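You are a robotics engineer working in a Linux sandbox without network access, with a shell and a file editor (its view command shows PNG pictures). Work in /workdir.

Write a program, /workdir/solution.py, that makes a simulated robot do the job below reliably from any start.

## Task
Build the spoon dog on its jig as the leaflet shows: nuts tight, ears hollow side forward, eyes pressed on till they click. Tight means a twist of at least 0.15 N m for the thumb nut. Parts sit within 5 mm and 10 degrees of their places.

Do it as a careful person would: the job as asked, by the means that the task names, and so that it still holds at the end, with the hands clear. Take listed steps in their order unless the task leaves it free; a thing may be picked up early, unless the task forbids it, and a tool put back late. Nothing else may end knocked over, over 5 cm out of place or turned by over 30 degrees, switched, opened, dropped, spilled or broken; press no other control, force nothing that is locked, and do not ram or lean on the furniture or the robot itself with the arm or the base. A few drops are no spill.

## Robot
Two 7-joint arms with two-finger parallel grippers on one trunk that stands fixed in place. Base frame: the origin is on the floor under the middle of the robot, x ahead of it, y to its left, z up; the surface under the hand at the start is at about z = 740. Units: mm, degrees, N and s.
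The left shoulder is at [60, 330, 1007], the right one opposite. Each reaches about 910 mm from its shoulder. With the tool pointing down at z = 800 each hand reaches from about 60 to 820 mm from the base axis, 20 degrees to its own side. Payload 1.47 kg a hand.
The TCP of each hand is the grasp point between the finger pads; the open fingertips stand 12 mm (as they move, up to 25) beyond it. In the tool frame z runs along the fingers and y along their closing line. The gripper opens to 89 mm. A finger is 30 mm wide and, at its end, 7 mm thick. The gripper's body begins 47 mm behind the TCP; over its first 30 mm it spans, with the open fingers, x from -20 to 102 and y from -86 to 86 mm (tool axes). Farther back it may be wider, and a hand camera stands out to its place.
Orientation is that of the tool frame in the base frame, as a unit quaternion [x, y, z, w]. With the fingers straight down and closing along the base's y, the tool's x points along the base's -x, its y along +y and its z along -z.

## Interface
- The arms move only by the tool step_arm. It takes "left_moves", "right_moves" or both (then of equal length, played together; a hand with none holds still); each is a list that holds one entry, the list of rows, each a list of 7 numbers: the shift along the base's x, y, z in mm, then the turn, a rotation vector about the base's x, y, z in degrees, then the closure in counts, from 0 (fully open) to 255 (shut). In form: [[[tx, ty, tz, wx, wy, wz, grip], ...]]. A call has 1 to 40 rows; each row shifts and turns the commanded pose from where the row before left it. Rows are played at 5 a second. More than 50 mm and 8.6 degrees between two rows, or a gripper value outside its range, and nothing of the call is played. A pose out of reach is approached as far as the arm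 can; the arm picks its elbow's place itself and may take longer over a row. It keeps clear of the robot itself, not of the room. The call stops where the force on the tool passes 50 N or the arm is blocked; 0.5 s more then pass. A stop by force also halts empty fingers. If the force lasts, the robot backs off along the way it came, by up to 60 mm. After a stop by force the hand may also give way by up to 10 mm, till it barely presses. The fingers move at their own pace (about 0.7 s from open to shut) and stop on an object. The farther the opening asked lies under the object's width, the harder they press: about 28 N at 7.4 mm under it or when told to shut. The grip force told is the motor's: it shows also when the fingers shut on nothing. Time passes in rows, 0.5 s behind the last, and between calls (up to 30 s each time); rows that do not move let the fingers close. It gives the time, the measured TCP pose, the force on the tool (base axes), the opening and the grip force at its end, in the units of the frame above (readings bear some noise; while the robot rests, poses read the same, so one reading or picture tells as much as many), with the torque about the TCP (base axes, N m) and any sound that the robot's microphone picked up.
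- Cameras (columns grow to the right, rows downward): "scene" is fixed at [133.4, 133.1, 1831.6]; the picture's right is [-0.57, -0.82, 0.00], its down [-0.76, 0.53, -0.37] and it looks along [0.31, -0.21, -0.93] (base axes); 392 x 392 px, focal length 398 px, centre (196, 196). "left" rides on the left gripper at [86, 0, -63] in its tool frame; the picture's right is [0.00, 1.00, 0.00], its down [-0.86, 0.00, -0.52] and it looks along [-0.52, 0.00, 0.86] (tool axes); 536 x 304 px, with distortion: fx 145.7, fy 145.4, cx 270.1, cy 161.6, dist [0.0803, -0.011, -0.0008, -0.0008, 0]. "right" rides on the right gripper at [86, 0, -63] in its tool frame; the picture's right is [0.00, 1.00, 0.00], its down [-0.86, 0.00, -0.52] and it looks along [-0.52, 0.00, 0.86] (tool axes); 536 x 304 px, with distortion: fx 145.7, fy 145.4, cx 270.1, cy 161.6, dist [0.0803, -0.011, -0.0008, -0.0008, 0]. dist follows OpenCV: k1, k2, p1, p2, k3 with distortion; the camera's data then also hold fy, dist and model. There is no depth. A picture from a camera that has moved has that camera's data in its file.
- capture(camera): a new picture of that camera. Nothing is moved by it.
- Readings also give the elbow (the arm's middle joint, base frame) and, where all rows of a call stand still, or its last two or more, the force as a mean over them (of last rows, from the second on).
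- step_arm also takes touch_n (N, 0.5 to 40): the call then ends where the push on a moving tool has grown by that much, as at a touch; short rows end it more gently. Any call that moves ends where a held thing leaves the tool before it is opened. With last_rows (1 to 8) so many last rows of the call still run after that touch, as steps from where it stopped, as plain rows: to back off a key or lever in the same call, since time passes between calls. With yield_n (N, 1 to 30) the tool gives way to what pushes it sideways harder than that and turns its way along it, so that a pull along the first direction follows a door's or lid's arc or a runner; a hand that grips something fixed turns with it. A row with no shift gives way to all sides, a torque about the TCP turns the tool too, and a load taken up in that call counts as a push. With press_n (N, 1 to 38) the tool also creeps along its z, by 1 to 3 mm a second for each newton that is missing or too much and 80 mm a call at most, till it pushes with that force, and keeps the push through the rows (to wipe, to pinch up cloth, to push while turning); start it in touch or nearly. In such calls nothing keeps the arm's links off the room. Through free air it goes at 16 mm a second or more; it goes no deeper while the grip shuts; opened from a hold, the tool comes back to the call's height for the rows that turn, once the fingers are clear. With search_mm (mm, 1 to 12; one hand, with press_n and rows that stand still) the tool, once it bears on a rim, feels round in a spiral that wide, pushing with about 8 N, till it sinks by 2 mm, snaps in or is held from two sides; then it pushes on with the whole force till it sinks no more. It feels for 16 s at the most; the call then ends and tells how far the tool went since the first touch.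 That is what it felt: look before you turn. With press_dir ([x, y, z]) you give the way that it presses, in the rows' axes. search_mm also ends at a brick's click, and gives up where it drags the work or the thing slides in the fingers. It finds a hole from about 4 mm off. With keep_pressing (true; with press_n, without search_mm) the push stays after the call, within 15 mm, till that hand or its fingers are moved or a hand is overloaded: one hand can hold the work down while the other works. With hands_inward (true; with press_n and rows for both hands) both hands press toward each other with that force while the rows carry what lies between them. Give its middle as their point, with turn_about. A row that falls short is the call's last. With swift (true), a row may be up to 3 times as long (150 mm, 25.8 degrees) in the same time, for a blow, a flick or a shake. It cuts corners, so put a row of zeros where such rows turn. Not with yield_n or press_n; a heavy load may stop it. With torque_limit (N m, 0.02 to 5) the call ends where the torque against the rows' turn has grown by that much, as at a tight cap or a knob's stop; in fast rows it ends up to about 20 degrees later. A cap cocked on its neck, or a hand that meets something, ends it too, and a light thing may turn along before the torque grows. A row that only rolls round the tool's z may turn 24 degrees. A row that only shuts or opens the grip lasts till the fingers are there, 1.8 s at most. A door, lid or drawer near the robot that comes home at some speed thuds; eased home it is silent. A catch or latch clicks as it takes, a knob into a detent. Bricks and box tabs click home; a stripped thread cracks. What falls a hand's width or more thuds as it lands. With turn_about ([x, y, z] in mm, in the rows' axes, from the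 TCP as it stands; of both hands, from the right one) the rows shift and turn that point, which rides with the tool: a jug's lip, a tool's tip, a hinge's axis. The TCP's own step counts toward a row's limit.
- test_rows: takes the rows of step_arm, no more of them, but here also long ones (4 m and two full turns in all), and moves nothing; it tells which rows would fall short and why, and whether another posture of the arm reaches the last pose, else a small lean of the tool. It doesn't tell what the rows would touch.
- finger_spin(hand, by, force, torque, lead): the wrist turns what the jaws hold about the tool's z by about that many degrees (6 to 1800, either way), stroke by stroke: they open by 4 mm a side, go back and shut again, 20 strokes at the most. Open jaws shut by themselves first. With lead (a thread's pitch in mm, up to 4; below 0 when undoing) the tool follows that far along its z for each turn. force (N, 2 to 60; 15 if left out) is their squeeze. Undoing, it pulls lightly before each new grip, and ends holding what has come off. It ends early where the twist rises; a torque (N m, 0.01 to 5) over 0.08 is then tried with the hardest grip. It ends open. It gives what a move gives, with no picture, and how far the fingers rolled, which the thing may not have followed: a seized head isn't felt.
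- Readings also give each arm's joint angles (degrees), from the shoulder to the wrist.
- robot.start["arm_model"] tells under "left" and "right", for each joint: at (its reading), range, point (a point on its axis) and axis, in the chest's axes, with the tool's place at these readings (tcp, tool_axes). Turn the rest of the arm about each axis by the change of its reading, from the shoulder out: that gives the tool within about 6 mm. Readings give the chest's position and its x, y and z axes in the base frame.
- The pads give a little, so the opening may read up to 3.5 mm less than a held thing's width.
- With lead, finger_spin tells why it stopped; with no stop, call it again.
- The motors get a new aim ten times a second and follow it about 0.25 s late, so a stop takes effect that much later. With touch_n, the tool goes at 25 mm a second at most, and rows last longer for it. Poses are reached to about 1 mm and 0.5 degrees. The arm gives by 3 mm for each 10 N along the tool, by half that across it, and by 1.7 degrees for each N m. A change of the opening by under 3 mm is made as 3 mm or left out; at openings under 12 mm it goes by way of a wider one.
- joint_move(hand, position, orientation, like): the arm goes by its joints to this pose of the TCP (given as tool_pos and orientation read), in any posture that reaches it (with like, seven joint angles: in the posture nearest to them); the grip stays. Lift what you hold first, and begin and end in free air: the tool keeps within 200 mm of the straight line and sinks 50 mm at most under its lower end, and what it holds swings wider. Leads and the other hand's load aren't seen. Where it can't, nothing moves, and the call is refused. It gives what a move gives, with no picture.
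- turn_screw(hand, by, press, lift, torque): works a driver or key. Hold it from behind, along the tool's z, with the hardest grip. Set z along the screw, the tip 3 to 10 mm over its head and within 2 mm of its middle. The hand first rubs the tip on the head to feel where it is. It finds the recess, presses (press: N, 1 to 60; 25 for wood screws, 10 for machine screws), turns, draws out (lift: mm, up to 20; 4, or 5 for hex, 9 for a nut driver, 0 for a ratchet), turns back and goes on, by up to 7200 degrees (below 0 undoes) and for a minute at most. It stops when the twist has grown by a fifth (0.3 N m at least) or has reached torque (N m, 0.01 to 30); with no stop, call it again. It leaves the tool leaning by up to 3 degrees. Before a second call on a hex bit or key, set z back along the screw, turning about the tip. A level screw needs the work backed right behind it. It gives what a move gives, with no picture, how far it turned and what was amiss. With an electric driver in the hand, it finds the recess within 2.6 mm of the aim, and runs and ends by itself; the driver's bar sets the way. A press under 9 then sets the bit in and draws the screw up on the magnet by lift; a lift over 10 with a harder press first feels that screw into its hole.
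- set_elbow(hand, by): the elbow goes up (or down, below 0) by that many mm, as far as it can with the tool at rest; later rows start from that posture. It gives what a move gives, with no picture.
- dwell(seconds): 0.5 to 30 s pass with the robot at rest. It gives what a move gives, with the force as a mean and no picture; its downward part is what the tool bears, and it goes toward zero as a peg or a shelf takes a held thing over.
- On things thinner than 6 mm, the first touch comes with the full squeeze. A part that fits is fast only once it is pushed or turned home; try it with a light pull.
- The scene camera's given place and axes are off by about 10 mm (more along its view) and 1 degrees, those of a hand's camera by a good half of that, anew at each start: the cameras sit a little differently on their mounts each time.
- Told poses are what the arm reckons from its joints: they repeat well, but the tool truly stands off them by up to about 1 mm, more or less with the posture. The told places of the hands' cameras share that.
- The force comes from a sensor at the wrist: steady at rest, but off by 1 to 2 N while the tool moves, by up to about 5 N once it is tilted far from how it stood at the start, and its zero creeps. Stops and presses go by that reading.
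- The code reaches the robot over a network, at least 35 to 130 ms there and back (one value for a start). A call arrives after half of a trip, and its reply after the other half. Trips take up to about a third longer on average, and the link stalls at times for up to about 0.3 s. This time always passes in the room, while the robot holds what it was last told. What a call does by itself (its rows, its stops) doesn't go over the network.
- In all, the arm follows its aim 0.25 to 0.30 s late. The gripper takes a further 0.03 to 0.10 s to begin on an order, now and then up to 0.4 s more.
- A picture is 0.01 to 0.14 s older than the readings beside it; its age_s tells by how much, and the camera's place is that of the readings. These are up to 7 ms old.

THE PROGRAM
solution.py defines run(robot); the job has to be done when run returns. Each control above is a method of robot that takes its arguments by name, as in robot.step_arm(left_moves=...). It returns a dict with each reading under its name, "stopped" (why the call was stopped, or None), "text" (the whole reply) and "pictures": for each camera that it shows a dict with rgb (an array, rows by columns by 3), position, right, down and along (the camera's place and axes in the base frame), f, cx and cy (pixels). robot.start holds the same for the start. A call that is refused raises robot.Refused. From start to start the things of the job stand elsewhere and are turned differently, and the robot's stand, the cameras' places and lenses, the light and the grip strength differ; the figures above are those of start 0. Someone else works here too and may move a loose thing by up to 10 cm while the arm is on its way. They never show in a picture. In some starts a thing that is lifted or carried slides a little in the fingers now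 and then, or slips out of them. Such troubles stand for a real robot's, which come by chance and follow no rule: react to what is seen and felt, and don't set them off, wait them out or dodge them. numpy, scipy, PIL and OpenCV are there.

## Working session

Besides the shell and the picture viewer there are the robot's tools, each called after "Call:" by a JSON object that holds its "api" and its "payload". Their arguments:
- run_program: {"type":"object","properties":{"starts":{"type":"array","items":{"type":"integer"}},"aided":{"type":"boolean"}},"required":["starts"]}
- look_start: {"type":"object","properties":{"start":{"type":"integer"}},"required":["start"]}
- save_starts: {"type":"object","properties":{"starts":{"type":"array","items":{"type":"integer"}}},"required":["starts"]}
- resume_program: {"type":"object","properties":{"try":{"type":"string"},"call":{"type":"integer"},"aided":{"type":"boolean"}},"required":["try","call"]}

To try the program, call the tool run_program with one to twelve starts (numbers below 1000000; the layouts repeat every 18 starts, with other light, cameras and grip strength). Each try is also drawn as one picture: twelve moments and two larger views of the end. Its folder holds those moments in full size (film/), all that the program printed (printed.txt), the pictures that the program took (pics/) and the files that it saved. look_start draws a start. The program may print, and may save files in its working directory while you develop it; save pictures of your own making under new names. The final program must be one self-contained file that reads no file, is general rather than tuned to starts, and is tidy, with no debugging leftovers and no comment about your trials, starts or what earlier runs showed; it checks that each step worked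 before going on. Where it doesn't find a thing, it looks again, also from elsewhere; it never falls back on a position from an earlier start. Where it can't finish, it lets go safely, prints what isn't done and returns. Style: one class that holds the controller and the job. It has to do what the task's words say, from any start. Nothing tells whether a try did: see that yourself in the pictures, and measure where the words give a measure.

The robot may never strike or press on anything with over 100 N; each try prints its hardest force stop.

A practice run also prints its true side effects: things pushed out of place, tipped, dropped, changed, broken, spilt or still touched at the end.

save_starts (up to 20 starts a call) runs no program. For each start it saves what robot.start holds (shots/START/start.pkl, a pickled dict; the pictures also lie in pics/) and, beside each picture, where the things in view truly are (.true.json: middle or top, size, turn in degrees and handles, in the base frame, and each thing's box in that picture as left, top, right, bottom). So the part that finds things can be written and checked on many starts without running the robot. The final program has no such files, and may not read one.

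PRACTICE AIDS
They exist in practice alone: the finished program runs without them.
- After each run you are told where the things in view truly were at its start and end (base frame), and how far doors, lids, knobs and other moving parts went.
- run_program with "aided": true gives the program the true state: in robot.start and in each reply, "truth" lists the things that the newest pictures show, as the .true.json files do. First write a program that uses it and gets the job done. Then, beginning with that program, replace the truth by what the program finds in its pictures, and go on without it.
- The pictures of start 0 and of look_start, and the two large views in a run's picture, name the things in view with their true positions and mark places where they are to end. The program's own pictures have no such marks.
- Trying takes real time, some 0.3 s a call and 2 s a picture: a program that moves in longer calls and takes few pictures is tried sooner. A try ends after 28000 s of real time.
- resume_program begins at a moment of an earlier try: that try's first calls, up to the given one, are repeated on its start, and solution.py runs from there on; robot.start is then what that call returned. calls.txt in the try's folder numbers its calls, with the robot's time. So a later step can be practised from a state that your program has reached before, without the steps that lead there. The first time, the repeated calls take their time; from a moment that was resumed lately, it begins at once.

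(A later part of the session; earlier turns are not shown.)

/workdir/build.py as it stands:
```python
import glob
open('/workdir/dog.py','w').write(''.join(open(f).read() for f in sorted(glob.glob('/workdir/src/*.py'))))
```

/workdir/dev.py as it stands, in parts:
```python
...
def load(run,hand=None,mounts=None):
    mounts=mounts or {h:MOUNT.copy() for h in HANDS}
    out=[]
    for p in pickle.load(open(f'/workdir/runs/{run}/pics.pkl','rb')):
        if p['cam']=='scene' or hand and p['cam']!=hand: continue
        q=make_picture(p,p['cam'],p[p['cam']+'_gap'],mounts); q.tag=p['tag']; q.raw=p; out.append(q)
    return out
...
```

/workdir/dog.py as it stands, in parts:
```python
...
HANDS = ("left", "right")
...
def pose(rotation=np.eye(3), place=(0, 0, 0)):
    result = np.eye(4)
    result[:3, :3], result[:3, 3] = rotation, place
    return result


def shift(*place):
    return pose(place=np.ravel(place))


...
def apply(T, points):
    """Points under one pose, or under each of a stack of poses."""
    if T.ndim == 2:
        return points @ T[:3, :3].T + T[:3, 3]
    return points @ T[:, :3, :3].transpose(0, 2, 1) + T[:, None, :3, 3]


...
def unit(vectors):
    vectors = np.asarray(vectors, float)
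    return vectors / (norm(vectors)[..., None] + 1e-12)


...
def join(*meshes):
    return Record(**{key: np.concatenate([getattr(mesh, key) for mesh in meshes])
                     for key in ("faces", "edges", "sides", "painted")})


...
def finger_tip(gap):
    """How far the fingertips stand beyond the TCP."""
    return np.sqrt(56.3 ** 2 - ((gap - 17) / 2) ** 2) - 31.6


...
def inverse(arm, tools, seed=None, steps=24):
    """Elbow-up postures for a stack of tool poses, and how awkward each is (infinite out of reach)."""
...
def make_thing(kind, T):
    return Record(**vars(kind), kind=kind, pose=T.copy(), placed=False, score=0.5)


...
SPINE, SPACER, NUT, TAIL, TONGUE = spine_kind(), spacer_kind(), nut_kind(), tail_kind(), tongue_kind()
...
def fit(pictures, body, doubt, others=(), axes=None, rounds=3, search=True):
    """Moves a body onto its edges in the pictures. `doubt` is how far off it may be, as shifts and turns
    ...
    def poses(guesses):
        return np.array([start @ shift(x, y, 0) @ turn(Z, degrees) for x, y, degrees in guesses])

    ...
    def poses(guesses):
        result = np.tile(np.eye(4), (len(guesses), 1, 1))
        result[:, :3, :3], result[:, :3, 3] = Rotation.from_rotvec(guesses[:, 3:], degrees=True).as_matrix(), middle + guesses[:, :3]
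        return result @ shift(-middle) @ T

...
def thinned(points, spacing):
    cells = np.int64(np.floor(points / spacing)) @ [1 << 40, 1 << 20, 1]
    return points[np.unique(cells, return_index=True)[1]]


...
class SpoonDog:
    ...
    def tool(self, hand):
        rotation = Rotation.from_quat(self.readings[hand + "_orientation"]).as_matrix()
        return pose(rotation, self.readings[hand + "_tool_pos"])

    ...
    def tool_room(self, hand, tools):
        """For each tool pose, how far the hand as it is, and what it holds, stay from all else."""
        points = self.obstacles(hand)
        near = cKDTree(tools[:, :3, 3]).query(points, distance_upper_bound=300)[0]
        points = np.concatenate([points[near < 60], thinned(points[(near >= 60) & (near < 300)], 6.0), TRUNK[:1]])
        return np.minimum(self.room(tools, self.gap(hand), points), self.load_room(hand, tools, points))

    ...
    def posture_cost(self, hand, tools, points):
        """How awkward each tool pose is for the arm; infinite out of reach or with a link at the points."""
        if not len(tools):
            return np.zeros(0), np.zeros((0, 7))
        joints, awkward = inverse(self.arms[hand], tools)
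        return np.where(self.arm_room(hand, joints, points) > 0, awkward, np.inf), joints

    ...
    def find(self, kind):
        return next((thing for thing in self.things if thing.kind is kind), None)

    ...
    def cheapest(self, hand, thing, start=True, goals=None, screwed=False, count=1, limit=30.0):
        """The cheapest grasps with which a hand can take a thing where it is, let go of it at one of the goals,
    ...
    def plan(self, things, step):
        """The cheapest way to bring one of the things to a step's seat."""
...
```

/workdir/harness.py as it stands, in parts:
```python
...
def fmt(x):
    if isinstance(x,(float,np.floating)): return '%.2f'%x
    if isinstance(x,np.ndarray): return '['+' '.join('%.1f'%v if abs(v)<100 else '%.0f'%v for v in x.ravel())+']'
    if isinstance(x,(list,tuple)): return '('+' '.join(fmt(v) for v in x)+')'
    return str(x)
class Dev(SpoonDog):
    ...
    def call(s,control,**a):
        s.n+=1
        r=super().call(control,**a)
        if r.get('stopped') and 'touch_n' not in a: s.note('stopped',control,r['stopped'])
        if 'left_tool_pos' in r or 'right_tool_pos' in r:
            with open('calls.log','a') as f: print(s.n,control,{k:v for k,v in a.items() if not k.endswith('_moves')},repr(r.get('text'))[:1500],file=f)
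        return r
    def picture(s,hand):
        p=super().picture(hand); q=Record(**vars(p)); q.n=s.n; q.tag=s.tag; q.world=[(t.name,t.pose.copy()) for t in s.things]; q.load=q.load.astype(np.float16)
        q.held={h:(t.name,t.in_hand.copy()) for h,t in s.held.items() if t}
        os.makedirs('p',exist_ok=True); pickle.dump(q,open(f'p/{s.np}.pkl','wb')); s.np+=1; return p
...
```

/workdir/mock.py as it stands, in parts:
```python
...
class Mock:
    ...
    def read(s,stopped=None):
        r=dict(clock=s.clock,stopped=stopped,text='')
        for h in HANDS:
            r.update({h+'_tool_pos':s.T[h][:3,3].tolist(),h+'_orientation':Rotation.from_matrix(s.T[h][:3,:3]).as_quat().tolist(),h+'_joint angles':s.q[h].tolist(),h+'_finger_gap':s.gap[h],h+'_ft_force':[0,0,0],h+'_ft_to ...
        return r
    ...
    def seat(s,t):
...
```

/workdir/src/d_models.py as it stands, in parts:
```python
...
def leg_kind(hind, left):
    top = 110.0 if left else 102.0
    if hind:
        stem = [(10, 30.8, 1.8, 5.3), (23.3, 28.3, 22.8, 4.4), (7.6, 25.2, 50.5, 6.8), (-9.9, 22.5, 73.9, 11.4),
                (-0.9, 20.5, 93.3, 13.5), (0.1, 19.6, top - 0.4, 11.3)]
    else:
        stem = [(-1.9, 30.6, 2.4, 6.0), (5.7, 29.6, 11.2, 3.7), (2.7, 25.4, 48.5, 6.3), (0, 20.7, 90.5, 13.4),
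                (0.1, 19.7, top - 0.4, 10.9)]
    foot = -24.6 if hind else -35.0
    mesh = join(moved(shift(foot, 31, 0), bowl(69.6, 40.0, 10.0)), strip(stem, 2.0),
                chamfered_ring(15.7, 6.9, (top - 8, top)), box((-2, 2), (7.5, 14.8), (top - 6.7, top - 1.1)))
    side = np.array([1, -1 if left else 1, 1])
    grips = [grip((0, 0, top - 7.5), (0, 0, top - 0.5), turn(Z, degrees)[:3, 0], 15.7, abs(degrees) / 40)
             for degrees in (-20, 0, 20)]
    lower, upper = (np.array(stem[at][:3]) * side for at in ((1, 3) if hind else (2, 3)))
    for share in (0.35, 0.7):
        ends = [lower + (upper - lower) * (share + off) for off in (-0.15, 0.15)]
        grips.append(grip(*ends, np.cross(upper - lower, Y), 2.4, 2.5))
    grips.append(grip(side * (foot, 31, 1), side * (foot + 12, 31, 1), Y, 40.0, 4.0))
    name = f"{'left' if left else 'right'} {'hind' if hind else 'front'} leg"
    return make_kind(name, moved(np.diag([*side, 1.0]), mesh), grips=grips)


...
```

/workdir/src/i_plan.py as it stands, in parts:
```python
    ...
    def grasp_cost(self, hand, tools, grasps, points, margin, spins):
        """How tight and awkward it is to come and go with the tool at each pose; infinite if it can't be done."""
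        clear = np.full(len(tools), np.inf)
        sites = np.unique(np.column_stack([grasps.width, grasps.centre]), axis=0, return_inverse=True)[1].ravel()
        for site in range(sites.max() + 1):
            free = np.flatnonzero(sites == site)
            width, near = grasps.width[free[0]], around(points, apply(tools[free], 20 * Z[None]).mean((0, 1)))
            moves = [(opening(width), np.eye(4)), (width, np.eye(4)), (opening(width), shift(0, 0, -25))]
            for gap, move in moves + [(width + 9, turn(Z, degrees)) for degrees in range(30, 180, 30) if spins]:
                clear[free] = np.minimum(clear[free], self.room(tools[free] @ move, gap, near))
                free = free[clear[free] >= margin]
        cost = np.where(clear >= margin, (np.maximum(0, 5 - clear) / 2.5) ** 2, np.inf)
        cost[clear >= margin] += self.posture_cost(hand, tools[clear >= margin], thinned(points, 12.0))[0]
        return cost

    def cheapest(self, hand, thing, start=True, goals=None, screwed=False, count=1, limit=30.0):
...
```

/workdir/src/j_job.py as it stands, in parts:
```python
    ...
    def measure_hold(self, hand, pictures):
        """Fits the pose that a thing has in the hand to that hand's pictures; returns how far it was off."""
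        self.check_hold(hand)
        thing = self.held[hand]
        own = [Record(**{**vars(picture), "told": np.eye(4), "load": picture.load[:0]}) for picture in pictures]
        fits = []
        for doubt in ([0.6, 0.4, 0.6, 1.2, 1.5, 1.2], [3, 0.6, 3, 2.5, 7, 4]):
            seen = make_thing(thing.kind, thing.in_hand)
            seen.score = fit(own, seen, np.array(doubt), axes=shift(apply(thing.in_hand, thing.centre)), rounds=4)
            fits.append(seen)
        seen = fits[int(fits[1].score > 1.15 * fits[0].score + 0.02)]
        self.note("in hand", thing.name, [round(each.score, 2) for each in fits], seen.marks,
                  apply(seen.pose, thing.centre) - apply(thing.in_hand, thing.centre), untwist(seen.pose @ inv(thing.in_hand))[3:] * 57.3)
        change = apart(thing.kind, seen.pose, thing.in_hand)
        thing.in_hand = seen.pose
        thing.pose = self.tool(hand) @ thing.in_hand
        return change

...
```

```bash
cd /workdir; cat src/e_fit.py; grep -n "^def " src/f_find.py src/b_mesh.py dev.py
```

```text
# ---------------------------------------------------------------- pictures

MOUNT = pose(np.column_stack([Y, [-0.8563, 0, -0.5165], [-0.5165, 0, 0.8563]]), [86.0, 0.0, -63.3])
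TOOL_DOUBT = np.array([0.5] * 3 + [np.radians(0.1)] * 3)
PROFILE_STEP = 0.5


def make_picture(shot, hand, gap, mounts):
    """A hand camera's picture. `mounts` holds each camera's true pose on its tool, `slack` the tool's
    true pose in the told one."""
    axes = Rotation.from_matrix(np.column_stack([shot["right"], shot["down"], shot["along"]])).as_matrix()
    rgb = np.ascontiguousarray(shot["rgb"])
    soft = cv2.GaussianBlur(rgb.astype(np.float32), (0, 0), 0.7)
    grain = float(np.median(norm(soft[::3, 2::3][:, :170] - soft[::3, :-2:3][:, :170]))) / 2
    return Record(hand=hand, rgb=rgb, grain=grain, gap=gap, mounts=mounts, slack=np.eye(4), load=np.zeros((0, 3, 3)),
                  told=pose(axes, shot["position"]) @ inv(MOUNT), focal=np.array([shot["f"], shot["fy"]]),
                  centre=np.array([shot["cx"], shot["cy"]]) - 0.5, dist=np.array(shot["dist"], float))


def camera(picture):
    return picture.told @ picture.slack @ picture.mounts[picture.hand]


def pixels(picture, points):
    """Where points in the camera's axes show in its picture; far outside it where they can't."""
    depth = np.maximum(points[..., 2], 1e-3)
    x, y = points[..., 0] / depth, points[..., 1] / depth
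    out = x * x + y * y
    unseen = (out > 4.5) | (depth < 15)
    out = np.minimum(out, 4.5)
    k1, k2, p1, p2 = picture.dist[:4].tolist()
    radial = 1 + out * (k1 + k2 * out)
    spots = np.stack([x * radial + 2 * p1 * x * y + p2 * (out + 2 * x * x),
                      y * radial + 2 * p2 * x * y + p1 * (out + 2 * y * y)], -1)
    spots *= picture.focal
    spots += picture.centre
    spots[unseen] = -1000
    return spots


def project(picture, points):
    return pixels(picture, apply(inv(camera(picture)), points))


def in_frame(picture, spots, border=0):
    height, width = picture.rgb.shape[:2]
    x, y = spots[..., 0], spots[..., 1]
    return (x >= border) & (y >= border) & (x <= width - 1 - border) & (y <= height - 1 - border)


def rays(picture, spots):
    """The directions, in the base frame, in which the camera looks through these pixels."""
    (fx, fy), (cx, cy) = picture.focal, picture.centre
    matrix = np.array([[fx, 0, cx], [0, fy, cy], [0, 0, 1]])
    flat = cv2.undistortPoints(np.asarray(spots, float).reshape(-1, 1, 2), matrix, picture.dist)[:, 0]
    return unit(np.column_stack([flat, np.ones(len(flat))])) @ camera(picture)[:3, :3].T


def sample(image, spots, how=cv2.INTER_LINEAR):
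    spots = np.asarray(spots, np.float32)
    return cv2.remap(image, spots[..., 0], spots[..., 1], how, borderMode=cv2.BORDER_REPLICATE)


def hidden(points, faces):
    """Which points lie behind any of the triangles, all given in a camera's axes."""
    behind = np.zeros(len(points), bool)
    normal = np.cross(faces[:, 1] - faces[:, 0], faces[:, 2] - faces[:, 0])
    level = (normal * faces[:, 0]).sum(1)
    front = (level < 0) & (faces[..., 2].min(1) > 5)
    if not len(points) or not front.any():
        return behind
    faces, normal, level = faces[front], normal[front], level[front]
    corners, flat = faces[..., :2] / faces[..., 2:], points[:, :2] / points[:, 2:]
    low, high = corners.min(1), corners.max(1)
    for group in np.array_split(np.arange(len(points)), len(points) // 150 + 1):
        spots = flat[group]
        near = np.flatnonzero(((low <= spots.max(0)) & (high >= spots.min(0))).all(1))
        i, j = np.nonzero((spots[:, :1] >= low[near, 0]) & (spots[:, :1] <= high[near, 0])
                          & (spots[:, 1:] >= low[near, 1]) & (spots[:, 1:] <= high[near, 1]))
        i, j = group[i], near[j]
        a = corners[j] - flat[i, None]
        b = np.roll(a, -1, 1)
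        covered = (a[..., 0] * b[..., 1] - a[..., 1] * b[..., 0] <= 0).all(1)
        behind[i[covered & ((normal[j] * points[i]).sum(1) < level[j])]] = True
    return behind


def outline(picture, mesh, T, spacing=2.0):
    """Points along the edges of a mesh that face a camera, in the camera's axes."""
    seen = inv(camera(picture)) @ T
    facing = (mesh.sides * (inv(seen)[:3, 3] - mesh.edges[:, :1])).sum(2) > 0
    rim = facing[:, 0] != facing[:, 1]
    crease = facing.all(1) & (((mesh.sides[:, 0] * mesh.sides[:, 1]).sum(1) < 0.75) | mesh.painted)
    chosen = np.flatnonzero(rim | crease)
    ends = apply(seen, mesh.edges[chosen])
    length = norm(np.diff(unit(ends), axis=1))[:, 0] * picture.focal[0] / spacing
    stops = np.arange(0.5, length.sum())
    edge = np.searchsorted(np.cumsum(length), stops)
    share = ((np.cumsum(length)[edge] - stops) / length[edge])[:, None]
    points = ends[edge, 0] * share + ends[edge, 1] * (1 - share)
    keep = in_frame(picture, pixels(picture, points), 2)
    edge = edge[keep]
    return Record(points=points[keep], along=unit(ends[edge, 1] - ends[edge, 0]), share=share[keep],
                  outward=unit(mesh.sides[chosen[edge]].sum(1)) @ seen[:3, :3].T, edge=chosen[edge],
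                  rim=rim[chosen[edge]], painted=mesh.painted[chosen[edge]])


def some(record, keep):
    return Record(**{key: value[keep] for key, value in vars(record).items()})


def edge_marks(picture, marks, reach):
    """Adds to points on a model's edges the picture's edges within reach (pixels) across them."""
    spots = pixels(picture, marks.points)
    slope = np.stack([pixels(picture, marks.points + 0.01 * axis) - spots for axis in (X, Y, Z)], 1) / 0.01
    along = unit((marks.along[..., None] * slope).sum(1))
    across = along[:, ::-1] * [1, -1]
    marks.gain = (slope * across[:, None]).sum(2)
    steps = np.arange(-reach - 2, reach + 2.01, PROFILE_STEP)
    line = spots[:, None] + across[:, None] * steps[:, None]
    image = picture.rgb.astype(np.float32)
    left, middle, right = (cv2.GaussianBlur(sample(image, line + along[:, None] * side, cv2.INTER_CUBIC), (5, 1), 1.0)
                           for side in (-1, 0, 1))
    colour = (left + middle + right) / 3
    rise = norm(colour[:, 4:-2] - colour[:, 2:-4])
    slant = norm(right - left)[:, 3:-3] / 2
    light = colour.sum(2)
    ridge = (light[:, 3:-3] - np.maximum(light[:, 6:], light[:, :-6])).clip(0) / 3
    line_height = (2 * light[:, 3:-3] - light[:, 6:] - light[:, :-6]).clip(0)
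    height = np.where(marks.painted[:, None], line_height, rise)
    strength = np.where(marks.painted[:, None], ridge, (rise - slant).clip(0))[:, 1:-1] ** 2
    before, top, after = height[:, :-2], height[:, 1:-1], height[:, 2:]
    peak = (top > before) & (top >= after)
    marks.offset = steps[4:-4] + PROFILE_STEP * peak * (before - after) / (2 * (before + after - 2 * top) - 1e-6)
    marks.strength = peak * strength / (strength + (2.5 * picture.grain + 2) ** 2)
    return marks


def observe(picture, body, faces, reach, spacing=2.0):
    """The marks of a body's edges that the triangles (in the camera's axes) don't hide."""
    marks = outline(picture, body.mesh, body.pose, spacing)
    marks = some(marks, ~hidden(marks.points + 0.2 * marks.outward, faces))
    return edge_marks(picture, marks, reach) if len(marks.points) else None


def screens(picture, bodies, pads=True):
    """The triangles of the bodies and of the camera's own fingers and their load, in the camera's axes."""
    view = inv(camera(picture))
    faces = [apply(view @ body.pose, body.mesh.faces) for body in bodies]
    riding = np.concatenate([finger_screen(picture.gap, pads), picture.load])
    return np.concatenate(faces + [apply(inv(picture.mounts[picture.hand]), riding)])


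def leverage(marks, frame):
    """How far marks move across their edges for a small shift and turn of this frame."""
    gain = marks.gain @ frame[:3, :3]
    return np.hstack([gain, np.cross(apply(inv(frame), marks.points), gain)])


def agreement(marks, moves=0.0, width=0.8):
    """For each mark, how well a picture edge lies where the mark is moved to (0 to 1)."""
    miss = (marks.offset - np.reshape(moves, (-1, 1))) / width
    return marks.strength * np.exp(-0.5 * miss * miss)


def best_guess(found, jacobian, doubt):
    """Searches the changes that `doubt` allows for the one that puts most marks on picture edges."""
    chance = np.random.default_rng(0)
    scaled = (jacobian * doubt / PROFILE_STEP).astype(np.float32)
    peaks = np.pad(found.strength, ((0, 0), (1, 1))).astype(np.float32)
    rows = np.arange(len(peaks)) * peaks.shape[1]
    typical = np.sqrt((scaled ** 2).sum(1).mean())
    guesses = np.zeros((1, len(doubt)))
    for spread, count in ((1.0, 700), (0.4, 400), (0.2, 300), (0.1, 200)):
        blur = max(1.3, 0.3 * spread * typical)
        table = np.minimum(cv2.GaussianBlur(peaks, (2 * int(2 * blur) + 1, 1), blur) * blur * 2.5, 1)
        table[:, [0, -1]] = table.mean()
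        fresh = guesses[chance.integers(len(guesses), size=count)] + spread * chance.normal(size=(count, len(doubt)))
        guesses = np.vstack([guesses, fresh])
        at = (guesses.astype(np.float32) @ scaled.T + peaks.shape[1] / 2).clip(0, peaks.shape[1] - 1).astype(int)
        merit = table.ravel()[at + rows].mean(1) - 0.002 * (guesses ** 2).sum(1)
        guesses = guesses[np.argsort(-merit)[:8]]
    return guesses[0] * doubt


def settle(found, jacobian, doubt, drift, step, widths):
    """The change that brings marks onto their nearest picture edges, weighed against `doubt`."""
    for width in widths:
        match = agreement(found, jacobian @ step, width)
        total = match.sum(1) + 1e-9
        weight = 2.0 * found.weight * total / (total + 0.25) / width
        aim = (match * found.offset).sum(1) / total
        firmness = (jacobian.T * weight) @ jacobian + np.diag(doubt ** -2.0)
        step = np.linalg.solve(firmness, jacobian.T @ (weight * aim) - drift / doubt ** 2)
    return step


def pooled(groups):
    return Record(offset=np.concatenate([marks.offset for marks in groups]),
                  strength=np.concatenate([marks.strength for marks in groups]),
                  weight=np.concatenate([np.where(marks.rim | marks.painted, 1.0, 0.5) for marks in groups]))


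def fit(pictures, body, doubt, others=(), axes=None, rounds=3, search=True):
    """Moves a body onto its edges in the pictures. `doubt` is how far off it may be, as shifts and turns
    (degrees) in `axes`, a pose that stands at the body's middle unless it is given. Returns the share of
    its edges that the pictures bear out."""
    axes = shift(apply(body.pose, body.middle)) if axes is None else axes
    doubt = np.concatenate([doubt[:3], np.radians(doubt[3:])])
    drift, score, body.marks = np.zeros(6), 0.0, 0
    others = [each for each in others if each is not body and norm(middle_of(each) - middle_of(body)) < 110 + 1.7 * (each.radius + body.radius)]
    for turn_number in range(rounds if pictures else 0):
        wide = search and turn_number == 0
        swing = 2 * (doubt[:3].max() + doubt[3:].max() * body.radius) if wide else 0
        nearest = min(norm(camera(picture)[:3, 3] - axes[:3, 3]) for picture in pictures)
        reach = int(np.clip(swing * 170 / nearest, 3, 16))
        groups = [(picture, observe(picture, body, screens(picture, [body, *others]), reach)) for picture in pictures]
        groups = [(picture, marks) for picture, marks in groups if marks is not None]
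        if not groups:
            return 0.0
        found = pooled([marks for _, marks in groups])
        body.marks = len(found.weight)
        jacobian = np.vstack([leverage(marks, inv(camera(picture)) @ axes) for picture, marks in groups])
        step = best_guess(found, jacobian, doubt) if wide else np.zeros(6)
        step = settle(found, jacobian, doubt, drift, step, (1.2, 1.0, 0.8, 0.7, 0.6, 0.6))
        body.pose = axes @ twist(step) @ inv(axes) @ body.pose
        axes, drift = axes @ shift(step[:3]), drift + step
        score = (agreement(found, jacobian @ step).max(1) * found.weight).sum() / (found.weight.sum() + 5)
    return float(score)


def climb(merit, doubt, count=1500, rounds=6):
    """The best of ever closer random guesses about zero; `merit` rates a stack of them."""
    chance = np.random.default_rng(0)
    best = np.zeros((1, len(doubt)))
    for spread in 0.55 ** np.arange(rounds):
        fresh = best[chance.integers(len(best), size=count)] + spread * doubt * chance.normal(size=(count, len(doubt)))
        best = np.vstack([best, fresh])
        best = best[np.argsort(-merit(best))[:10]]
    return best[0]


def mount_by_fingers(pictures):
    """A camera's rough pose on its tool, from the dark shape that its fingers keep in all pictures."""
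    picture = pictures[0]
    light = np.max([each.rgb.max(2) for each in pictures], 0).astype(np.float32)
    light = np.log(cv2.GaussianBlur(light, (0, 0), 1.0).clip(10, 110))
    fingers = Record(mesh=finger_mesh(picture.gap), pose=picture.told)
    marks = outline(picture, fingers.mesh, fingers.pose)
    faces = screens(picture, [fingers], pads=False)
    outward = unit(np.cross(marks.along, marks.points))
    outward *= np.sign((outward * marks.outward).sum(1))[:, None]
    outer, inner = marks.points + 1.5 * outward, marks.points - 1.5 * outward
    free = marks.rim & ~hidden(3 * outer, faces)

    def merit(shifts):
        return (sample(light, pixels(picture, outer[free] - shifts[:, None]))
                - sample(light, pixels(picture, inner[free] - shifts[:, None]))).mean(1)

    return picture.mounts[picture.hand] @ shift(climb(merit, np.array([7.0, 7.0, 11.0])))


def calibrate(pictures, jig, jig_doubt):
    """Fits a camera's pose on its tool and the jig's pose to pictures of the jig and the fingers."""
    mounts, hand = pictures[0].mounts, pictures[0].hand
    jig_doubt = np.concatenate([jig_doubt[:3], np.radians(jig_doubt[3:])])
    doubt = np.concatenate([[3, 3, 3], np.radians([1, 1, 1]), jig_doubt, np.tile(TOOL_DOUBT, len(pictures))])
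    drift, score = np.zeros(len(doubt)), 0.0
    for reach in (12, 6, 3, 3):
        groups, blocks = [], []
        for number, picture in enumerate(pictures):
            fingers = Record(mesh=finger_mesh(picture.gap), pose=picture.told @ picture.slack)
            for body in (jig, fingers):
                marks = observe(picture, body, screens(picture, [jig, fingers], pads=False), reach, 3.0)
                if marks is None:
                    continue
                gains = np.zeros((len(marks.points), len(pictures) + 2, 6))
                gains[:, 0] = -leverage(marks, np.eye(4))
                if body is jig:
                    gains[:, 1] = leverage(marks, inv(camera(picture)) @ jig.pose)
                    gains[:, 2 + number] = -leverage(marks, inv(mounts[hand]))
                groups.append(marks)
                blocks.append(gains.reshape(len(gains), -1))
        found, jacobian, step = pooled(groups), np.vstack(blocks), np.zeros(len(doubt))
        if reach > 3:
            step[:12] = best_guess(found, jacobian[:, :12], doubt[:12] * reach / 16)
        step = settle(found, jacobian, doubt, drift, step, (1.5, 1.2, 1.0, 0.8, 0.7, 0.6, 0.6))
        drift += step
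        mounts[hand] = mounts[hand] @ twist(step[:6])
        jig.pose = jig.pose @ twist(step[6:12])
        for picture, change in zip(pictures, step[12:].reshape(-1, 6)):
            picture.slack = picture.slack @ twist(change)
        score = agreement(found, jacobian @ step).max(1).mean()
    return float(score)
src/f_find.py:9:def ground_at(height):
src/f_find.py:13:def in_sight(picture):
src/f_find.py:24:def blend(pictures, maps, points):
src/f_find.py:35:def colours(picture):
src/f_find.py:41:def best_slab(image, extent, headings, border=15.0):
src/f_find.py:59:def table_colour(picture):
src/f_find.py:65:def find_jig(pictures):
src/f_find.py:77:def find_leaflet(pictures, jig):
src/f_find.py:101:def on_table(points, jig, margin=0.0):
src/f_find.py:107:def on_slab(points, thing, margin=0.0):
src/f_find.py:113:def nearest_pictures(pictures, body, count):
src/f_find.py:124:def find_board(pictures, kind, jig, known):
src/f_find.py:140:def drawn(picture, shapes):
src/f_find.py:149:def covered(picture, things):
src/f_find.py:163:def surfaces(picture, jig, things):
src/f_find.py:179:def clues(picture, jig, things):
src/f_find.py:198:def occupancy(pictures, jig, things, low, high):
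src/f_find.py:214:def filled(volume, colour, points):
src/f_find.py:220:def apart(kind, first, second):
src/f_find.py:226:def distinct(kind, rated, count, least):
src/f_find.py:235:def floor_under(points, things):
src/f_find.py:244:def rough_poses(kind, volume, things, count):
src/f_find.py:270:def closer_pose(kind, volume, things, T, spread):
src/f_find.py:288:def set_down(thing, things):
src/f_find.py:296:def stands(thing):
src/f_find.py:301:def levelled(T, point):
src/f_find.py:307:def tried(pictures, kind, T, things):
src/f_find.py:321:def small_things(pictures, kind, volume, things, count):
src/f_find.py:350:def find_parts(pictures, jig, things, kinds, low, high, lowest_score):
src/b_mesh.py:5:def loft(rings, closed=False):
src/b_mesh.py:26:def circle(count):
src/b_mesh.py:31:def lathe(profile, x=0.0, y=0.0, closed=False):
src/b_mesh.py:38:def block(profile, x=0.0, y=0.0, closed=False):
src/b_mesh.py:44:def box(x, y, z):
src/b_mesh.py:48:def tube(outer, inner, z, x=0.0, y=0.0):
src/b_mesh.py:52:def socket(outer, inner, z, x=0.0, y=0.0):
src/b_mesh.py:56:def strip(stations, thickness):
src/b_mesh.py:65:def bowl(length, width, depth, wall=1.0):
src/b_mesh.py:76:def paint(points):
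src/b_mesh.py:83:def moved(T, mesh):
src/b_mesh.py:89:def join(*meshes):
src/b_mesh.py:94:def scatter(mesh, spacing):
dev.py:5:def B(mesh,T=np.eye(4),name=''):
dev.py:8:def load(run,hand=None,mounts=None):
dev.py:15:def gam(im,g=.65): return np.clip(255*(im/255.)**g,0,255).astype(np.uint8)
dev.py:16:def save(name,im): cv2.imwrite(name,np.ascontiguousarray(im[:,:,::-1]))
dev.py:17:def grid(ims,n):
dev.py:21:def show(pic,bodies,at=None,half=None,px=340,label='',others=(),dots=True,spacing=None):
dev.py:38:def pfit(pics,make,x,sig,rounds=4,widths=(1.5,1,.8,.6,.6),reach=4,others=lambda p:(),use=None,x0=None,slack=0):
dev.py:73:def T6(x,k): return twist(np.array([x[k+str(i)] for i in range(6)])*[1,1,1,np.pi/180,np.pi/180,np.pi/180])
dev.py:74:def add6(x,sig,k,s,v=[0]*6):
dev.py:76:def get6(x,k): return np.array([x[k+str(i)] for i in range(6)])
dev.py:77:def deg6(T): return untwist(T)*[1,1,1,57.3,57.3,57.3]
dev.py:78:def pr(x,skip=()): print({k:round(float(v),2) for k,v in x.items() if not any(k.startswith(s) for s in skip)})
dev.py:79:def pics(run,tag=None):
dev.py:82:def TR(s,name,k=0):
dev.py:85:def ortho(pic,T,half,px=340,label=''):
dev.py:93:def tri(P,at,half,px,clicks,frame=np.eye(4)):
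```

```bash
cd /workdir; export OPENBLAS_NUM_THREADS=1 OMP_NUM_THREADS=1; cut -c1-260 tmp/mock/1/log.txt | head -20; ls tmp/mock/1
cat > tmp/d1.py <<'E'
from harness import *
import mock,glob
m=mock.Mock(1)
c=sorted(glob.glob('tmp/mock/1/c*.pkl'))[0]
import os; os.chdir('tmp')
m.start={}
d=Dev(m,'../'+c)
st=d.steps[0]; th=d.find(SPINE)
way=d.plan([th],st)
print(way.hand,way.cost,way.tool, way.poses)
T=way.poses[0]@way.tool
print(T)
for b in (0,20,45,70):
    print(b,inverse(d.arms[way.hand],(T@shift(0,0,-b))[None]), d.tool_room(way.hand,(T@shift(0,0,-b))[None]))
E
./py tmp/d1.py
```

```text
[37 t58 c7 p14] calibration left 0.77 [1.6 3.6 1.9 -0.6 0.3 0.2] [470 153 752] -90.03
[37 t58 c7 p14] calibration right 0.76 [-2.3 2.6 2.1 0.1 0.1 0.3] [470 153 752] -90.01
[62 t94 c26 p26] found ((right front leg 0.84 [549 -132 791]) (left front leg 0.83 [474 -247 795]) (right hind leg 0.81 [687 -224 791]) (left hind leg 0.79 [446 -84.0 795]) (nut 0.78 [558 -45.0 749]) (nut 0.77 [262 9.0 749]) (spine 0.74 [460 310 768]) (nut 0.7
[62 t94 c30 p26] found ((eye 0.85 [316 -65.0 757]) (eye 0.83 [234 -298 747]))
[62 t94 c30 p26] ===== spine
[62 t94 c34 p26] way spine left mount 7.86 width 5.80 tip [0.0 -1.0 14.3] z [0.0 -0.5 -0.9] leans (41 30)
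[64 t98 c34 p26] TROUBLE the left hand has no room to come up
[64 t98 c35 p26] way spine left mount 7.86 width 5.80 tip [0.0 -1.0 14.3] z [0.0 -0.5 -0.9] leans (41 30)
[64 t98 c35 p26] TROUBLE the left hand has no room to come up
[64 t98 c36 p26] way spine left mount 7.86 width 5.80 tip [0.0 -1.0 14.3] z [0.0 -0.5 -0.9] leans (41 30)
[64 t98 c36 p26] TROUBLE the left hand has no room to come up
[64 t98 c37 p26] way spine left mount 7.86 width 5.80 tip [0.0 -1.0 14.3] z [0.0 -0.5 -0.9] leans (41 30)
[64 t98 c37 p26] TROUBLE the left hand has no room to come up
[64 t98 c37 p26] way spine left mount 7.86 width 5.80 tip [0.0 -1.0 14.3] z [0.0 -0.5 -0.9] leans (41 30)
[64 t98 c37 p26] TROUBLE the left hand has no room to come up
[64 t98 c38 p26] way spine left mount 7.86 width 5.80 tip [0.0 -1.0 14.3] z [0.0 -0.5 -0.9] leans (41 30)
[64 t98 c38 p26] TROUBLE the left hand has no room to come up
[64 t98 c39 p26] way spine left mount 7.86 width 5.80 tip [0.0 -1.0 14.3] z [0.0 -0.5 -0.9] leans (41 30)
[64 t98 c39 p26] TROUBLE the left hand has no room to come up
[64 t98 c39 p26] Traceback (most recent call last):
c62.pkl
calls.log
log.txt
p
left 7.861142344424563 [[ 0.   1.   0.   0. ]
 [ 0.9  0.  -0.5 11.2]
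 [-0.5  0.  -0.9 35.4]
 [ 0.   0.   0.   1. ]] [array([[  0. ,   0.3,  -0.9, 487.4],
       [ -1. ,   0. ,  -0. , 309.8],
       [  0. ,   0.9,   0.3, 758.7],
       [  0. ,   0. ,   0. ,   1. ]]), array([[ -0. ,   1. ,  -0. , 469.6],
       [ -1. ,  -0. ,  -0. , 153.3],
       [ -0. ,   0. ,   1. , 839.7],
       [  0. ,   0. ,   0. ,   1. ]])]
[[  0.8   0.    0.7 457.4]
 [  0.   -1.   -0.  309.6]
 [  0.7   0.   -0.8 780.6]
 [  0.    0.    0.    1. ]]
0 (array([[ -0.1,  19.6,   6.5, 168.1,   7.3, -49.1,   0.4]]), array([1.2])) [-3.3]
20 (array([[ -2.6,  13.9,   9.6, 171.7,   8.4, -46.9,  -0. ]]), array([1.8])) [0.]
45 (array([[ -5.3,   5.4,  13.3, 176. ,   8.9, -42.7,   0.7]]), array([inf])) [13.6]
70 (array([[ -4.9,  -5.2,  13.3, 180. ,   7.6, -36.4,   3.1]]), array([inf])) [25.]
```

```bash
cd /workdir; export OPENBLAS_NUM_THREADS=1 OMP_NUM_THREADS=1; cp -r src bak/src_ctx4a
python3 - <<'E'
import re
p='src/i_plan.py'; s=open(p).read()
s=s.replace("""        cost[clear >= margin] += self.posture_cost(hand, tools[clear >= margin], thinned(points, 12.0))[0]
        return cost
""","""        for back in (0, 75):
            free = np.isfinite(cost)
            cost[free] += self.posture_cost(hand, tools[free] @ shift(0, 0, -back), thinned(points, 12.0))[0] / 2
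        return cost
""")
open(p,'w').write(s)
E
python3 build.py; time python3 mock.py 1; cut -c1-220 tmp/mock/1/log.txt | tail -n +5 | head -70
```

```text
MOCK t157 contact spine 0.2
MOCK t158 placed spine
MOCK t197 contact right front leg 1.3
MOCK t211 contact right front leg 1.9
MOCK t224 contact right front leg 2.1
MOCK t238 contact right front leg 2.3
MOCK t252 contact right front leg 2.4
MOCK t279 contact right front leg 2.5
Traceback (most recent call last):
  File "/workdir/harness.py", line 50, in guarded
    try: f(d)
         ~^^^
  File "/workdir/solution.py", line 8, in job
    for step in d.steps: d.do(step)
                         ~~~~^^^^^^
  File "/workdir/harness.py", line 45, in do
    return super().do(step)
           ~~~~~~~~~~^^^^^^
  File "/workdir/dog.py", line 2121, in do
    raise Trouble(f"the {step.name} can't be mounted")
dog.Trouble: the right front leg can't be mounted

[62 t94 c24 p26] ===== spine
[62 t94 c29 p26] way spine left pass 10.33 width 6.10 tip [-54.0 -3.0 61.5] z [0.0 -1.0 0.0] leans (19)
[70 t108 c30 p29] locate spine 0.83 was 0.74 [-0.1 0.3 0.1 1.6 0.0 -0.5]
[72 t112 c30 p29] at grasp spine [0.0 0.0 0.0] False
[73 t113 c30 p29] closed 5.62 for 6.10 (0 0 0)
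[74 t116 c31 p29] way spine left pass 5.33 width 6.10 tip [-54.0 -3.0 61.5] z [-0.0 -1.0 -0.0] leans ()
[76 t122 c31 p30] in hand spine (0.79 0.78) 531 [-0.0 -0.1 0.2] [-0.1 0.2 -0.0]
[83 t133 c32 p33] locate spine 0.76 was 0.74 [-0.0 -0.4 0.3 -0.4 0.1 0.1]
[85 t136 c32 p33] at grasp spine [-0.0 0.0 0.0] False
[86 t138 c32 p33] closed 9.39 for 8.80 (0 0 0)
[88 t141 c32 p33] --- mount
[95 t153 c33 p36] in hand spine (0.76 0.77) 1293 [0.2 0.1 -0.0] [-0.0 0.1 -0.1]
[95 t153 c33 p36] align jig 0.88 1371 [0.0 -0.0 0.0 -0.1 -0.1 0.1]
[96 t154 c33 p36]   over [0.0 -0.0 15.0] (0 0 0)
[97 t156 c33 p36]   over [-0.0 -0.0 12.5] (0 0 0)
[98 t158 c33 p36]   down [-0.0 -0.0 0.0] True (0 0 0)
[103 t163 c34 p38] inspect spine 0.77 [-0.0 -0.2 0.3] [0.0 -0.0 -0.0]
[103 t163 c34 p38] ===== right front leg
[103 t163 c35 p38] way right front leg right mount 3.90 width 15.70 tip [3.9 -10.8 96.0] z [-0.0 0.0 -1.0] leans (0 0)
[110 t174 c36 p41] locate right front leg 0.79 was 0.84 [-0.1 -0.4 0.3 -0.0 -0.0 -0.0]
[112 t178 c36 p41] at grasp right front leg [0.0 0.0 0.0] False
[113 t179 c36 p41] closed 15.25 for 15.70 (0 0 0)
[114 t182 c36 p41] --- mount
[120 t193 c37 p44] in hand right front leg (0.70 0.70) 486 [1.2 -0.3 -1.1] [-0.0 -0.2 -0.2]
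[120 t193 c37 p44] align spine 0.79 1471 [-0.2 0.0 -0.3 0.1 0.1 -0.0]
[121 t195 c37 p44]   over [0.0 0.0 35.5] (0 0 0)
[122 t197 c37 p44]   over [0.0 0.0 33.0] (0 0 0)
[123 t198 c37 p44]   down [0.0 0.0 31.7] True (0 0 0)
[124 t199 c37 p44] TROUBLE the right front leg stays 31.7 mm short of its seat
[124 t199 c37 p44] --- mount
[130 t207 c38 p47] in hand right front leg (0.70 0.69) 480 [0.6 0.1 -0.5] [0.0 -0.1 0.1]
[130 t207 c38 p47] align spine 0.80 1472 [-0.0 -0.0 0.0 -0.0 0.0 -0.0]
[131 t209 c38 p47]   over [0.0 0.0 35.5] (0 0 0)
[132 t210 c38 p47]   over [0.0 0.0 33.0] (0 0 0)
[133 t212 c38 p47]   down [0.0 0.0 32.2] True (0 0 0)
[134 t213 c38 p47] TROUBLE the right front leg stays 32.2 mm short of its seat
[134 t213 c38 p47] --- mount
[140 t221 c39 p50] in hand right front leg (0.72 0.69) 486 [0.3 -0.1 -0.3] [-0.0 -0.0 0.0]
[140 t221 c39 p50] align spine 0.80 1485 [-0.0 -0.0 0.0 -0.0 -0.0 0.0]
[141 t223 c39 p50]   over [0.0 0.0 35.5] (0 0 0)
[142 t224 c39 p50]   over [0.0 0.0 33.0] (0 0 0)
[143 t225 c39 p50]   down [0.0 0.0 32.5] True (0 0 0)
[144 t227 c39 p50] TROUBLE the right front leg stays 32.5 mm short of its seat
[144 t227 c39 p50] --- mount
[150 t235 c40 p53] in hand right front leg (0.71 0.68) 486 [0.1 0.0 -0.1] [-0.0 -0.0 0.1]
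[150 t235 c40 p53] align spine 0.80 1497 [-0.0 0.0 -0.0 0.0 -0.0 -0.0]
[151 t236 c40 p53]   over [0.0 -0.0 35.5] (0 0 0)
[152 t238 c40 p53]   over [0.0 -0.0 33.0] (0 0 0)
[153 t239 c40 p53]   down [0.0 -0.0 32.6] True (0 0 0)
[154 t241 c40 p53] TROUBLE the right front leg stays 32.6 mm short of its seat
[154 t241 c40 p53] --- mount
[160 t248 c41 p56] in hand right front leg (0.70 0.68) 489 [0.1 0.0 -0.1] [0.1 -0.0 -0.1]
[160 t248 c41 p56] align spine 0.80 1495 [-0.0 0.0 -0.0 0.0 -0.0 -0.0]
[161 t250 c41 p56]   over [0.0 0.0 35.5] (0 0 0)
[162 t252 c41 p56]   over [0.0 0.0 33.0] (0 0 0)
[163 t253 c41 p56]   down [0.0 0.0 32.7] True (0 0 0)
[164 t255 c41 p56] TROUBLE the right front leg stays 32.7 mm short of its seat
[164 t255 c41 p56] --- mount
[170 t262 c42 p59] in hand right front leg (0.68 0.68) 498 [0.0 0.0 -0.0] [-0.1 0.0 0.2]
[170 t262 c42 p59] align spine 0.79 1508 [0.0 -0.0 0.0 -0.0 0.0 0.0]
[171 t264 c42 p59]   over [0.0 0.0 35.5] (0 0 0)
[172 t265 c42 p59]   over [0.0 0.0 33.0] (0 0 0)
[173 t267 c42 p59]   down [0.0 0.0 32.7] True (0 0 0)
[174 t268 c42 p59] TROUBLE the right front leg stays 32.7 mm short of its seat
[174 t268 c42 p59] --- mount
[180 t276 c43 p62] in hand right front leg (0.69 0.69) 507 [0.1 -0.0 -0.1] [-0.0 -0.0 0.1]
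[180 t276 c43 p62] align spine 0.79 1509 [-0.0 0.0 -0.0 0.0 0.0 0.0]
[181 t278 c43 p62]   over [0.0 0.0 35.5] (0 0 0)
[182 t279 c43 p62]   over [0.0 0.0 33.0] (0 0 0)
[183 t280 c43 p62]   down [0.0 0.0 32.8] True (0 0 0)
real	0m43.068s
user	0m42.965s
sys	0m0.405s
```

```bash
cd /workdir; export OPENBLAS_NUM_THREADS=1 OMP_NUM_THREADS=1
python3 - <<'E'
p='src/j_job.py'; s=open(p).read()
old=s[s.index("        fits = []\n        for doubt in ([0.6"):s.index("        seen = fits[int(")]
new='''        fits, centre = [], apply(thing.in_hand, thing.centre)
        ray = unit((centre - self.mounts[hand][:3, 3]) * [1, 0, 1])
        for doubt, axes in (([0.6, 0.4, 0.03, 1.2, 1.5, 1.2], np.column_stack([np.cross(Y, ray), Y, ray])),
                            ([1, 0.6, 3, 2.5, 7, 4], np.eye(3))):
            seen = make_thing(thing.kind, thing.in_hand)
            seen.score = fit(own, seen, np.array(doubt), axes=pose(axes, centre), rounds=4)
            fits.append(seen)
'''
s=s.replace(old,new)
open(p,'w').write(s)
p='harness.py'; s=open(p).read()
s=s.replace("""        if r.get('stopped') and 'touch_n'""","""        s.truth=r.get('truth')
        if r.get('stopped') and 'touch_n'""")
s=s.replace("q.n=s.n;","q.n=s.n; q.truth=s.truth;")
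open(p,'w').write(s)
E
python3 build.py; time python3 mock.py 1; cut -c1-200 tmp/mock/1/log.txt | grep -v "over\|at grasp\|closed\|--- mount\|locate\|align" | tail -n +13 | head -80; python3 -c "
import json;print(json.load(open('shots/1/pics/000_left.true.json'))['things'][:3])"
```

```text
MOCK t157 contact spine 0.2
MOCK t159 placed spine
MOCK t200 contact right front leg 0.2
MOCK t201 placed right front leg
Traceback (most recent call last):
  File "/workdir/harness.py", line 51, in guarded
    try: f(d)
         ~^^^
  File "/workdir/solution.py", line 8, in job
    for step in d.steps: d.do(step)
                         ~~~~^^^^^^
  File "/workdir/harness.py", line 46, in do
    return super().do(step)
           ~~~~~~~~~~^^^^^^
  File "/workdir/dog.py", line 2123, in do
    raise Trouble(f"the {step.name} can't be mounted")
dog.Trouble: the right hind leg can't be mounted

[103 t164 c31 p38] way right front leg right mount 3.90 width 15.70 tip [3.9 -10.8 96.0] z [-0.0 0.0 -1.0] leans (0 0)
[120 t193 c33 p44] in hand right front leg (0.67 0.70) 492 [0.0 -0.1 0.0] [0.2 -0.1 -0.5]
[123 t201 c33 p44]   down [0.0 0.0 0.0] True (0 0 0)
[128 t206 c33 p46] inspect right front leg 0.73 [-1.0 0.4 1.7] [-0.2 0.6 0.5]
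[128 t206 c33 p46] ===== right hind leg
[128 t206 c39 p46] TROUBLE no way to bring the right hind leg to its place
[128 t206 c44 p46] TROUBLE no way to bring the right hind leg to its place
[128 t206 c49 p46] TROUBLE no way to bring the right hind leg to its place
[128 t206 c53 p46] TROUBLE no way to bring the right hind leg to its place
[128 t206 c58 p46] TROUBLE no way to bring the right hind leg to its place
[128 t206 c63 p46] TROUBLE no way to bring the right hind leg to its place
[128 t206 c68 p46] TROUBLE no way to bring the right hind leg to its place
[128 t206 c68 p46] Traceback (most recent call last):
  File "/workdir/harness.py", line 51, in guarded
    try: f(d)
         ~^^^
  File "/workdir/solution.py", line 8, in job
    for step in d.steps: d.do(step)
                         ~~~~^^^^^^
  File "/workdir/harness.py", line 46, in do
    return super().do(step)
           ~~~~~~~~~~^^^^^^
  File "/workdir/dog.py", line 2123, in do
    raise Trouble(f"the {step.name} can't be mounted")
dog.Trouble: the right hind leg can't be mounted

[128 t206 c68 p46] END
[{'name': 'spoon spine', 'centre': [460.0, 311.0, 767.0], 'size': [259.0, 41.0, 77.0], 'yaw': -89.0, 'tilt': 72, 'foot_top_z': [733.0, 801.0], 'box': [288, 104, 412, 139]}, {'name': 'spoon tongue', 'centre': [401.0, 420.0, 768.0], 'size': [121.0, 22.0, 10.0], 'yaw': -84.0, 'tilt': 0, 'foot_top_z': [763.0, 773.0], 'box': [376, 83, 446, 101]}, {'name': 'spoon skull', 'centre': [308.0, 398.0, 779.0], 'size': [88.0, 43.0, 21.0], 'yaw': -84.0, 'tilt': 0, 'foot_top_z': [768.0, 789.0], 'box': [399, 6, 466, 48]}]
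real	1m8.127s
user	1m7.953s
sys	0m0.438s
```

```bash
cd /workdir; export OPENBLAS_NUM_THREADS=1 OMP_NUM_THREADS=1
python3 - <<'E'
p='src/d_models.py'; s=open(p).read()
s=s.replace("for degrees in (-20, 0, 20)]","for degrees in range(-45, 46, 15)]")
open(p,'w').write(s)
E
cat > tmp/d2.py <<'E'
# which grasps are feasible at each seat, in a finished-so-far dog
from harness import *
import mock,glob,time
m=mock.Mock(1)
c=sorted(glob.glob('tmp/mock/1/c*.pkl'),key=lambda f:int(f.split('/c')[-1][:-4]))[0]
import os; os.chdir('tmp')
m.start={}
d=Dev(m,'../'+c)
for st in d.steps:
    th=[t for t in d.things if t.kind is st.kind and not t.placed][0]
    goals=d.find(st.support).pose@st.seat@st.kind.likes
    out=[]
    t0=time.time()
    for h in HANDS:
        w=d.cheapest(h,th,False,goals,st.finish=='screw',count=1)
        w2=d.cheapest(h,th,True,goals,st.finish=='screw',count=1)
        for way in (w+w2)[:2]: out.append('%s c%.1f w%.1f tip%s z%s y%s'%(h[0],way.cost,way.width,fmt(apply(way.tool,finger_tip(way.width)*Z)),fmt(way.tool[:3,2]),fmt(way.tool[:3,1])))
    print(st.name,'%.1fs'%(time.time()-t0)); print('   '+'\n   '.join(out[:2]+[o[:12] for o in out[2:]]))
    th.pose=goals[0]; th.placed=True
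E
python3 build.py; ./py tmp/d2.py
```

```text
spine 4.3s
   l c1.1 w8.8 tip[50.0 0.0 -4.8] z[-0.0 0.0 -1.0] y[0.0 -1.0 0.0]
   l c10.6 w5.8 tip[100 -1.0 14.3] z[0.0 -0.5 -0.9] y[-1.0 0.0 0.0]
   r c1.1 w8.8 
right front leg 3.0s
   l c3.4 w15.7 tip[3.5 -6.1 96.0] z[0.0 -0.0 -1.0] y[0.9 0.5 0.0]
   l c3.5 w15.7 tip[3.5 -6.1 96.0] z[0.0 -0.0 -1.0] y[0.9 0.5 0.0]
   r c3.4 w15.7
   r c4.0 w15.7
right hind leg 2.8s
   l c4.4 w15.7 tip[-8.1 -8.1 96.0] z[-0.0 -0.0 -1.0] y[0.7 -0.7 0.0]
   r c4.3 w15.7 tip[-8.1 -8.1 97.0] z[0.0 0.0 -1.0] y[-0.7 0.7 0.0]
   r c4.5 w15.7
left front leg 3.4s
   l c3.7 w15.7 tip[0.0 -0.3 105] z[0.0 -0.3 -1.0] y[1.0 0.0 0.0]
   l c4.2 w15.7 tip[0.0 -0.3 105] z[0.0 -0.3 -1.0] y[1.0 0.0 0.0]
   r c3.7 w15.7
   r c3.8 w15.7
left hind leg 3.9s
   l c4.6 w15.7 tip[-8.1 8.1 105] z[-0.0 0.0 -1.0] y[-0.7 -0.7 0.0]
   l c4.6 w15.7 tip[-8.1 8.1 105] z[-0.0 0.0 -1.0] y[-0.7 -0.7 0.0]
   r c4.6 w15.7
   r c4.6 w15.7
shoulder spacer 6.8s
   r c3.8 w18.0 tip[0.0 0.0 5.0] z[0.0 0.0 1.0] y[1.0 0.0 0.0]
hip spacer 6.5s
   r c4.3 w18.0 tip[0.0 0.0 5.0] z[0.0 0.0 1.0] y[1.0 0.0 0.0]
shoulder nut 1.6s
   l c0.3 w23.0 tip[0.0 -0.0 6.3] z[0.0 -0.0 -1.0] y[1.0 0.0 0.0]
   l c0.3 w23.0 tip[0.0 -0.0 6.3] z[0.0 -0.0 -1.0] y[1.0 0.0 0.0]
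   r c0.3 w23.0
   r c0.3 w23.0
hip nut 1.2s
   l c0.3 w23.0 tip[0.0 -0.0 6.3] z[0.0 -0.0 -1.0] y[1.0 0.0 0.0]
   l c0.3 w23.0 tip[0.0 -0.0 6.3] z[0.0 -0.0 -1.0] y[1.0 0.0 0.0]
   r c0.3 w23.0
   r c0.3 w23.0
tail 1.4s
   l c0.9 w2.6 tip[24.2 -0.0 65.0] z[0.0 -0.0 -1.0] y[1.0 0.0 0.0]
   l c0.9 w2.6 tip[24.2 -0.0 65.0] z[0.0 -0.0 -1.0] y[1.0 0.0 0.0]
   r c0.9 w2.6 
   r c1.1 w2.6 
tongue 1.8s
   l c3.5 w12.7 tip[-0.0 0.0 1.5] z[-0.0 0.0 -1.0] y[0.0 -1.0 0.0]
   l c5.1 w12.7 tip[0.0 0.0 2.5] z[0.0 0.0 -1.0] y[0.0 1.0 0.0]
   r c4.5 w12.7
skull 2.1s
   l c3.1 w12.7 tip[0.7 0.0 2.0] z[-0.0 0.0 -1.0] y[0.0 -1.0 0.0]
   l c4.2 w12.7 tip[0.8 0.0 2.0] z[0.0 0.0 -1.0] y[0.0 1.0 0.0]
   r c4.2 w12.7
neck nut 1.2s
   l c2.0 w23.0 tip[0.0 -0.0 10.3] z[0.0 -0.0 -1.0] y[1.0 0.0 0.0]
   l c2.0 w23.0 tip[0.0 -0.0 10.3] z[0.0 -0.0 -1.0] y[1.0 0.0 0.0]
left eye 6.7s
   l c2.9 w11.6 tip[0.0 -11.5 0.3] z[0.0 -0.0 -1.0] y[1.0 0.0 0.0]
   l c3.5 w11.6 tip[0.0 -11.5 3.3] z[0.0 -0.0 -1.0] y[1.0 0.0 0.0]
   r c3.6 w11.6
   r c5.1 w11.6
right eye 5.2s
   l c3.0 w11.6 tip[0.0 11.5 0.2] z[0.0 -0.0 -1.0] y[1.0 0.0 0.0]
   l c10.1 w11.6 tip[0.0 8.8 11.7] z[0.0 0.7 -0.7] y[1.0 0.0 0.0]
   r c3.5 w11.6
left ear 2.4s
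   l c0.3 w7.0 tip[1.9 -0.0 30.0] z[0.0 -0.0 -1.0] y[1.0 0.0 0.0]
   l c0.3 w7.0 tip[1.9 -0.0 30.0] z[0.0 -0.0 -1.0] y[1.0 0.0 0.0]
   r c0.5 w7.0 
   r c1.0 w7.0 
right ear 1.4s
   l c0.5 w7.0 tip[1.9 7.0 30.0] z[0.0 -0.0 -1.0] y[1.0 0.0 0.0]
   l c0.5 w7.0 tip[1.9 7.0 30.0] z[0.0 -0.0 -1.0] y[1.0 0.0 0.0]
   r c1.0 w7.0 
   r c2.4 w7.0 
```

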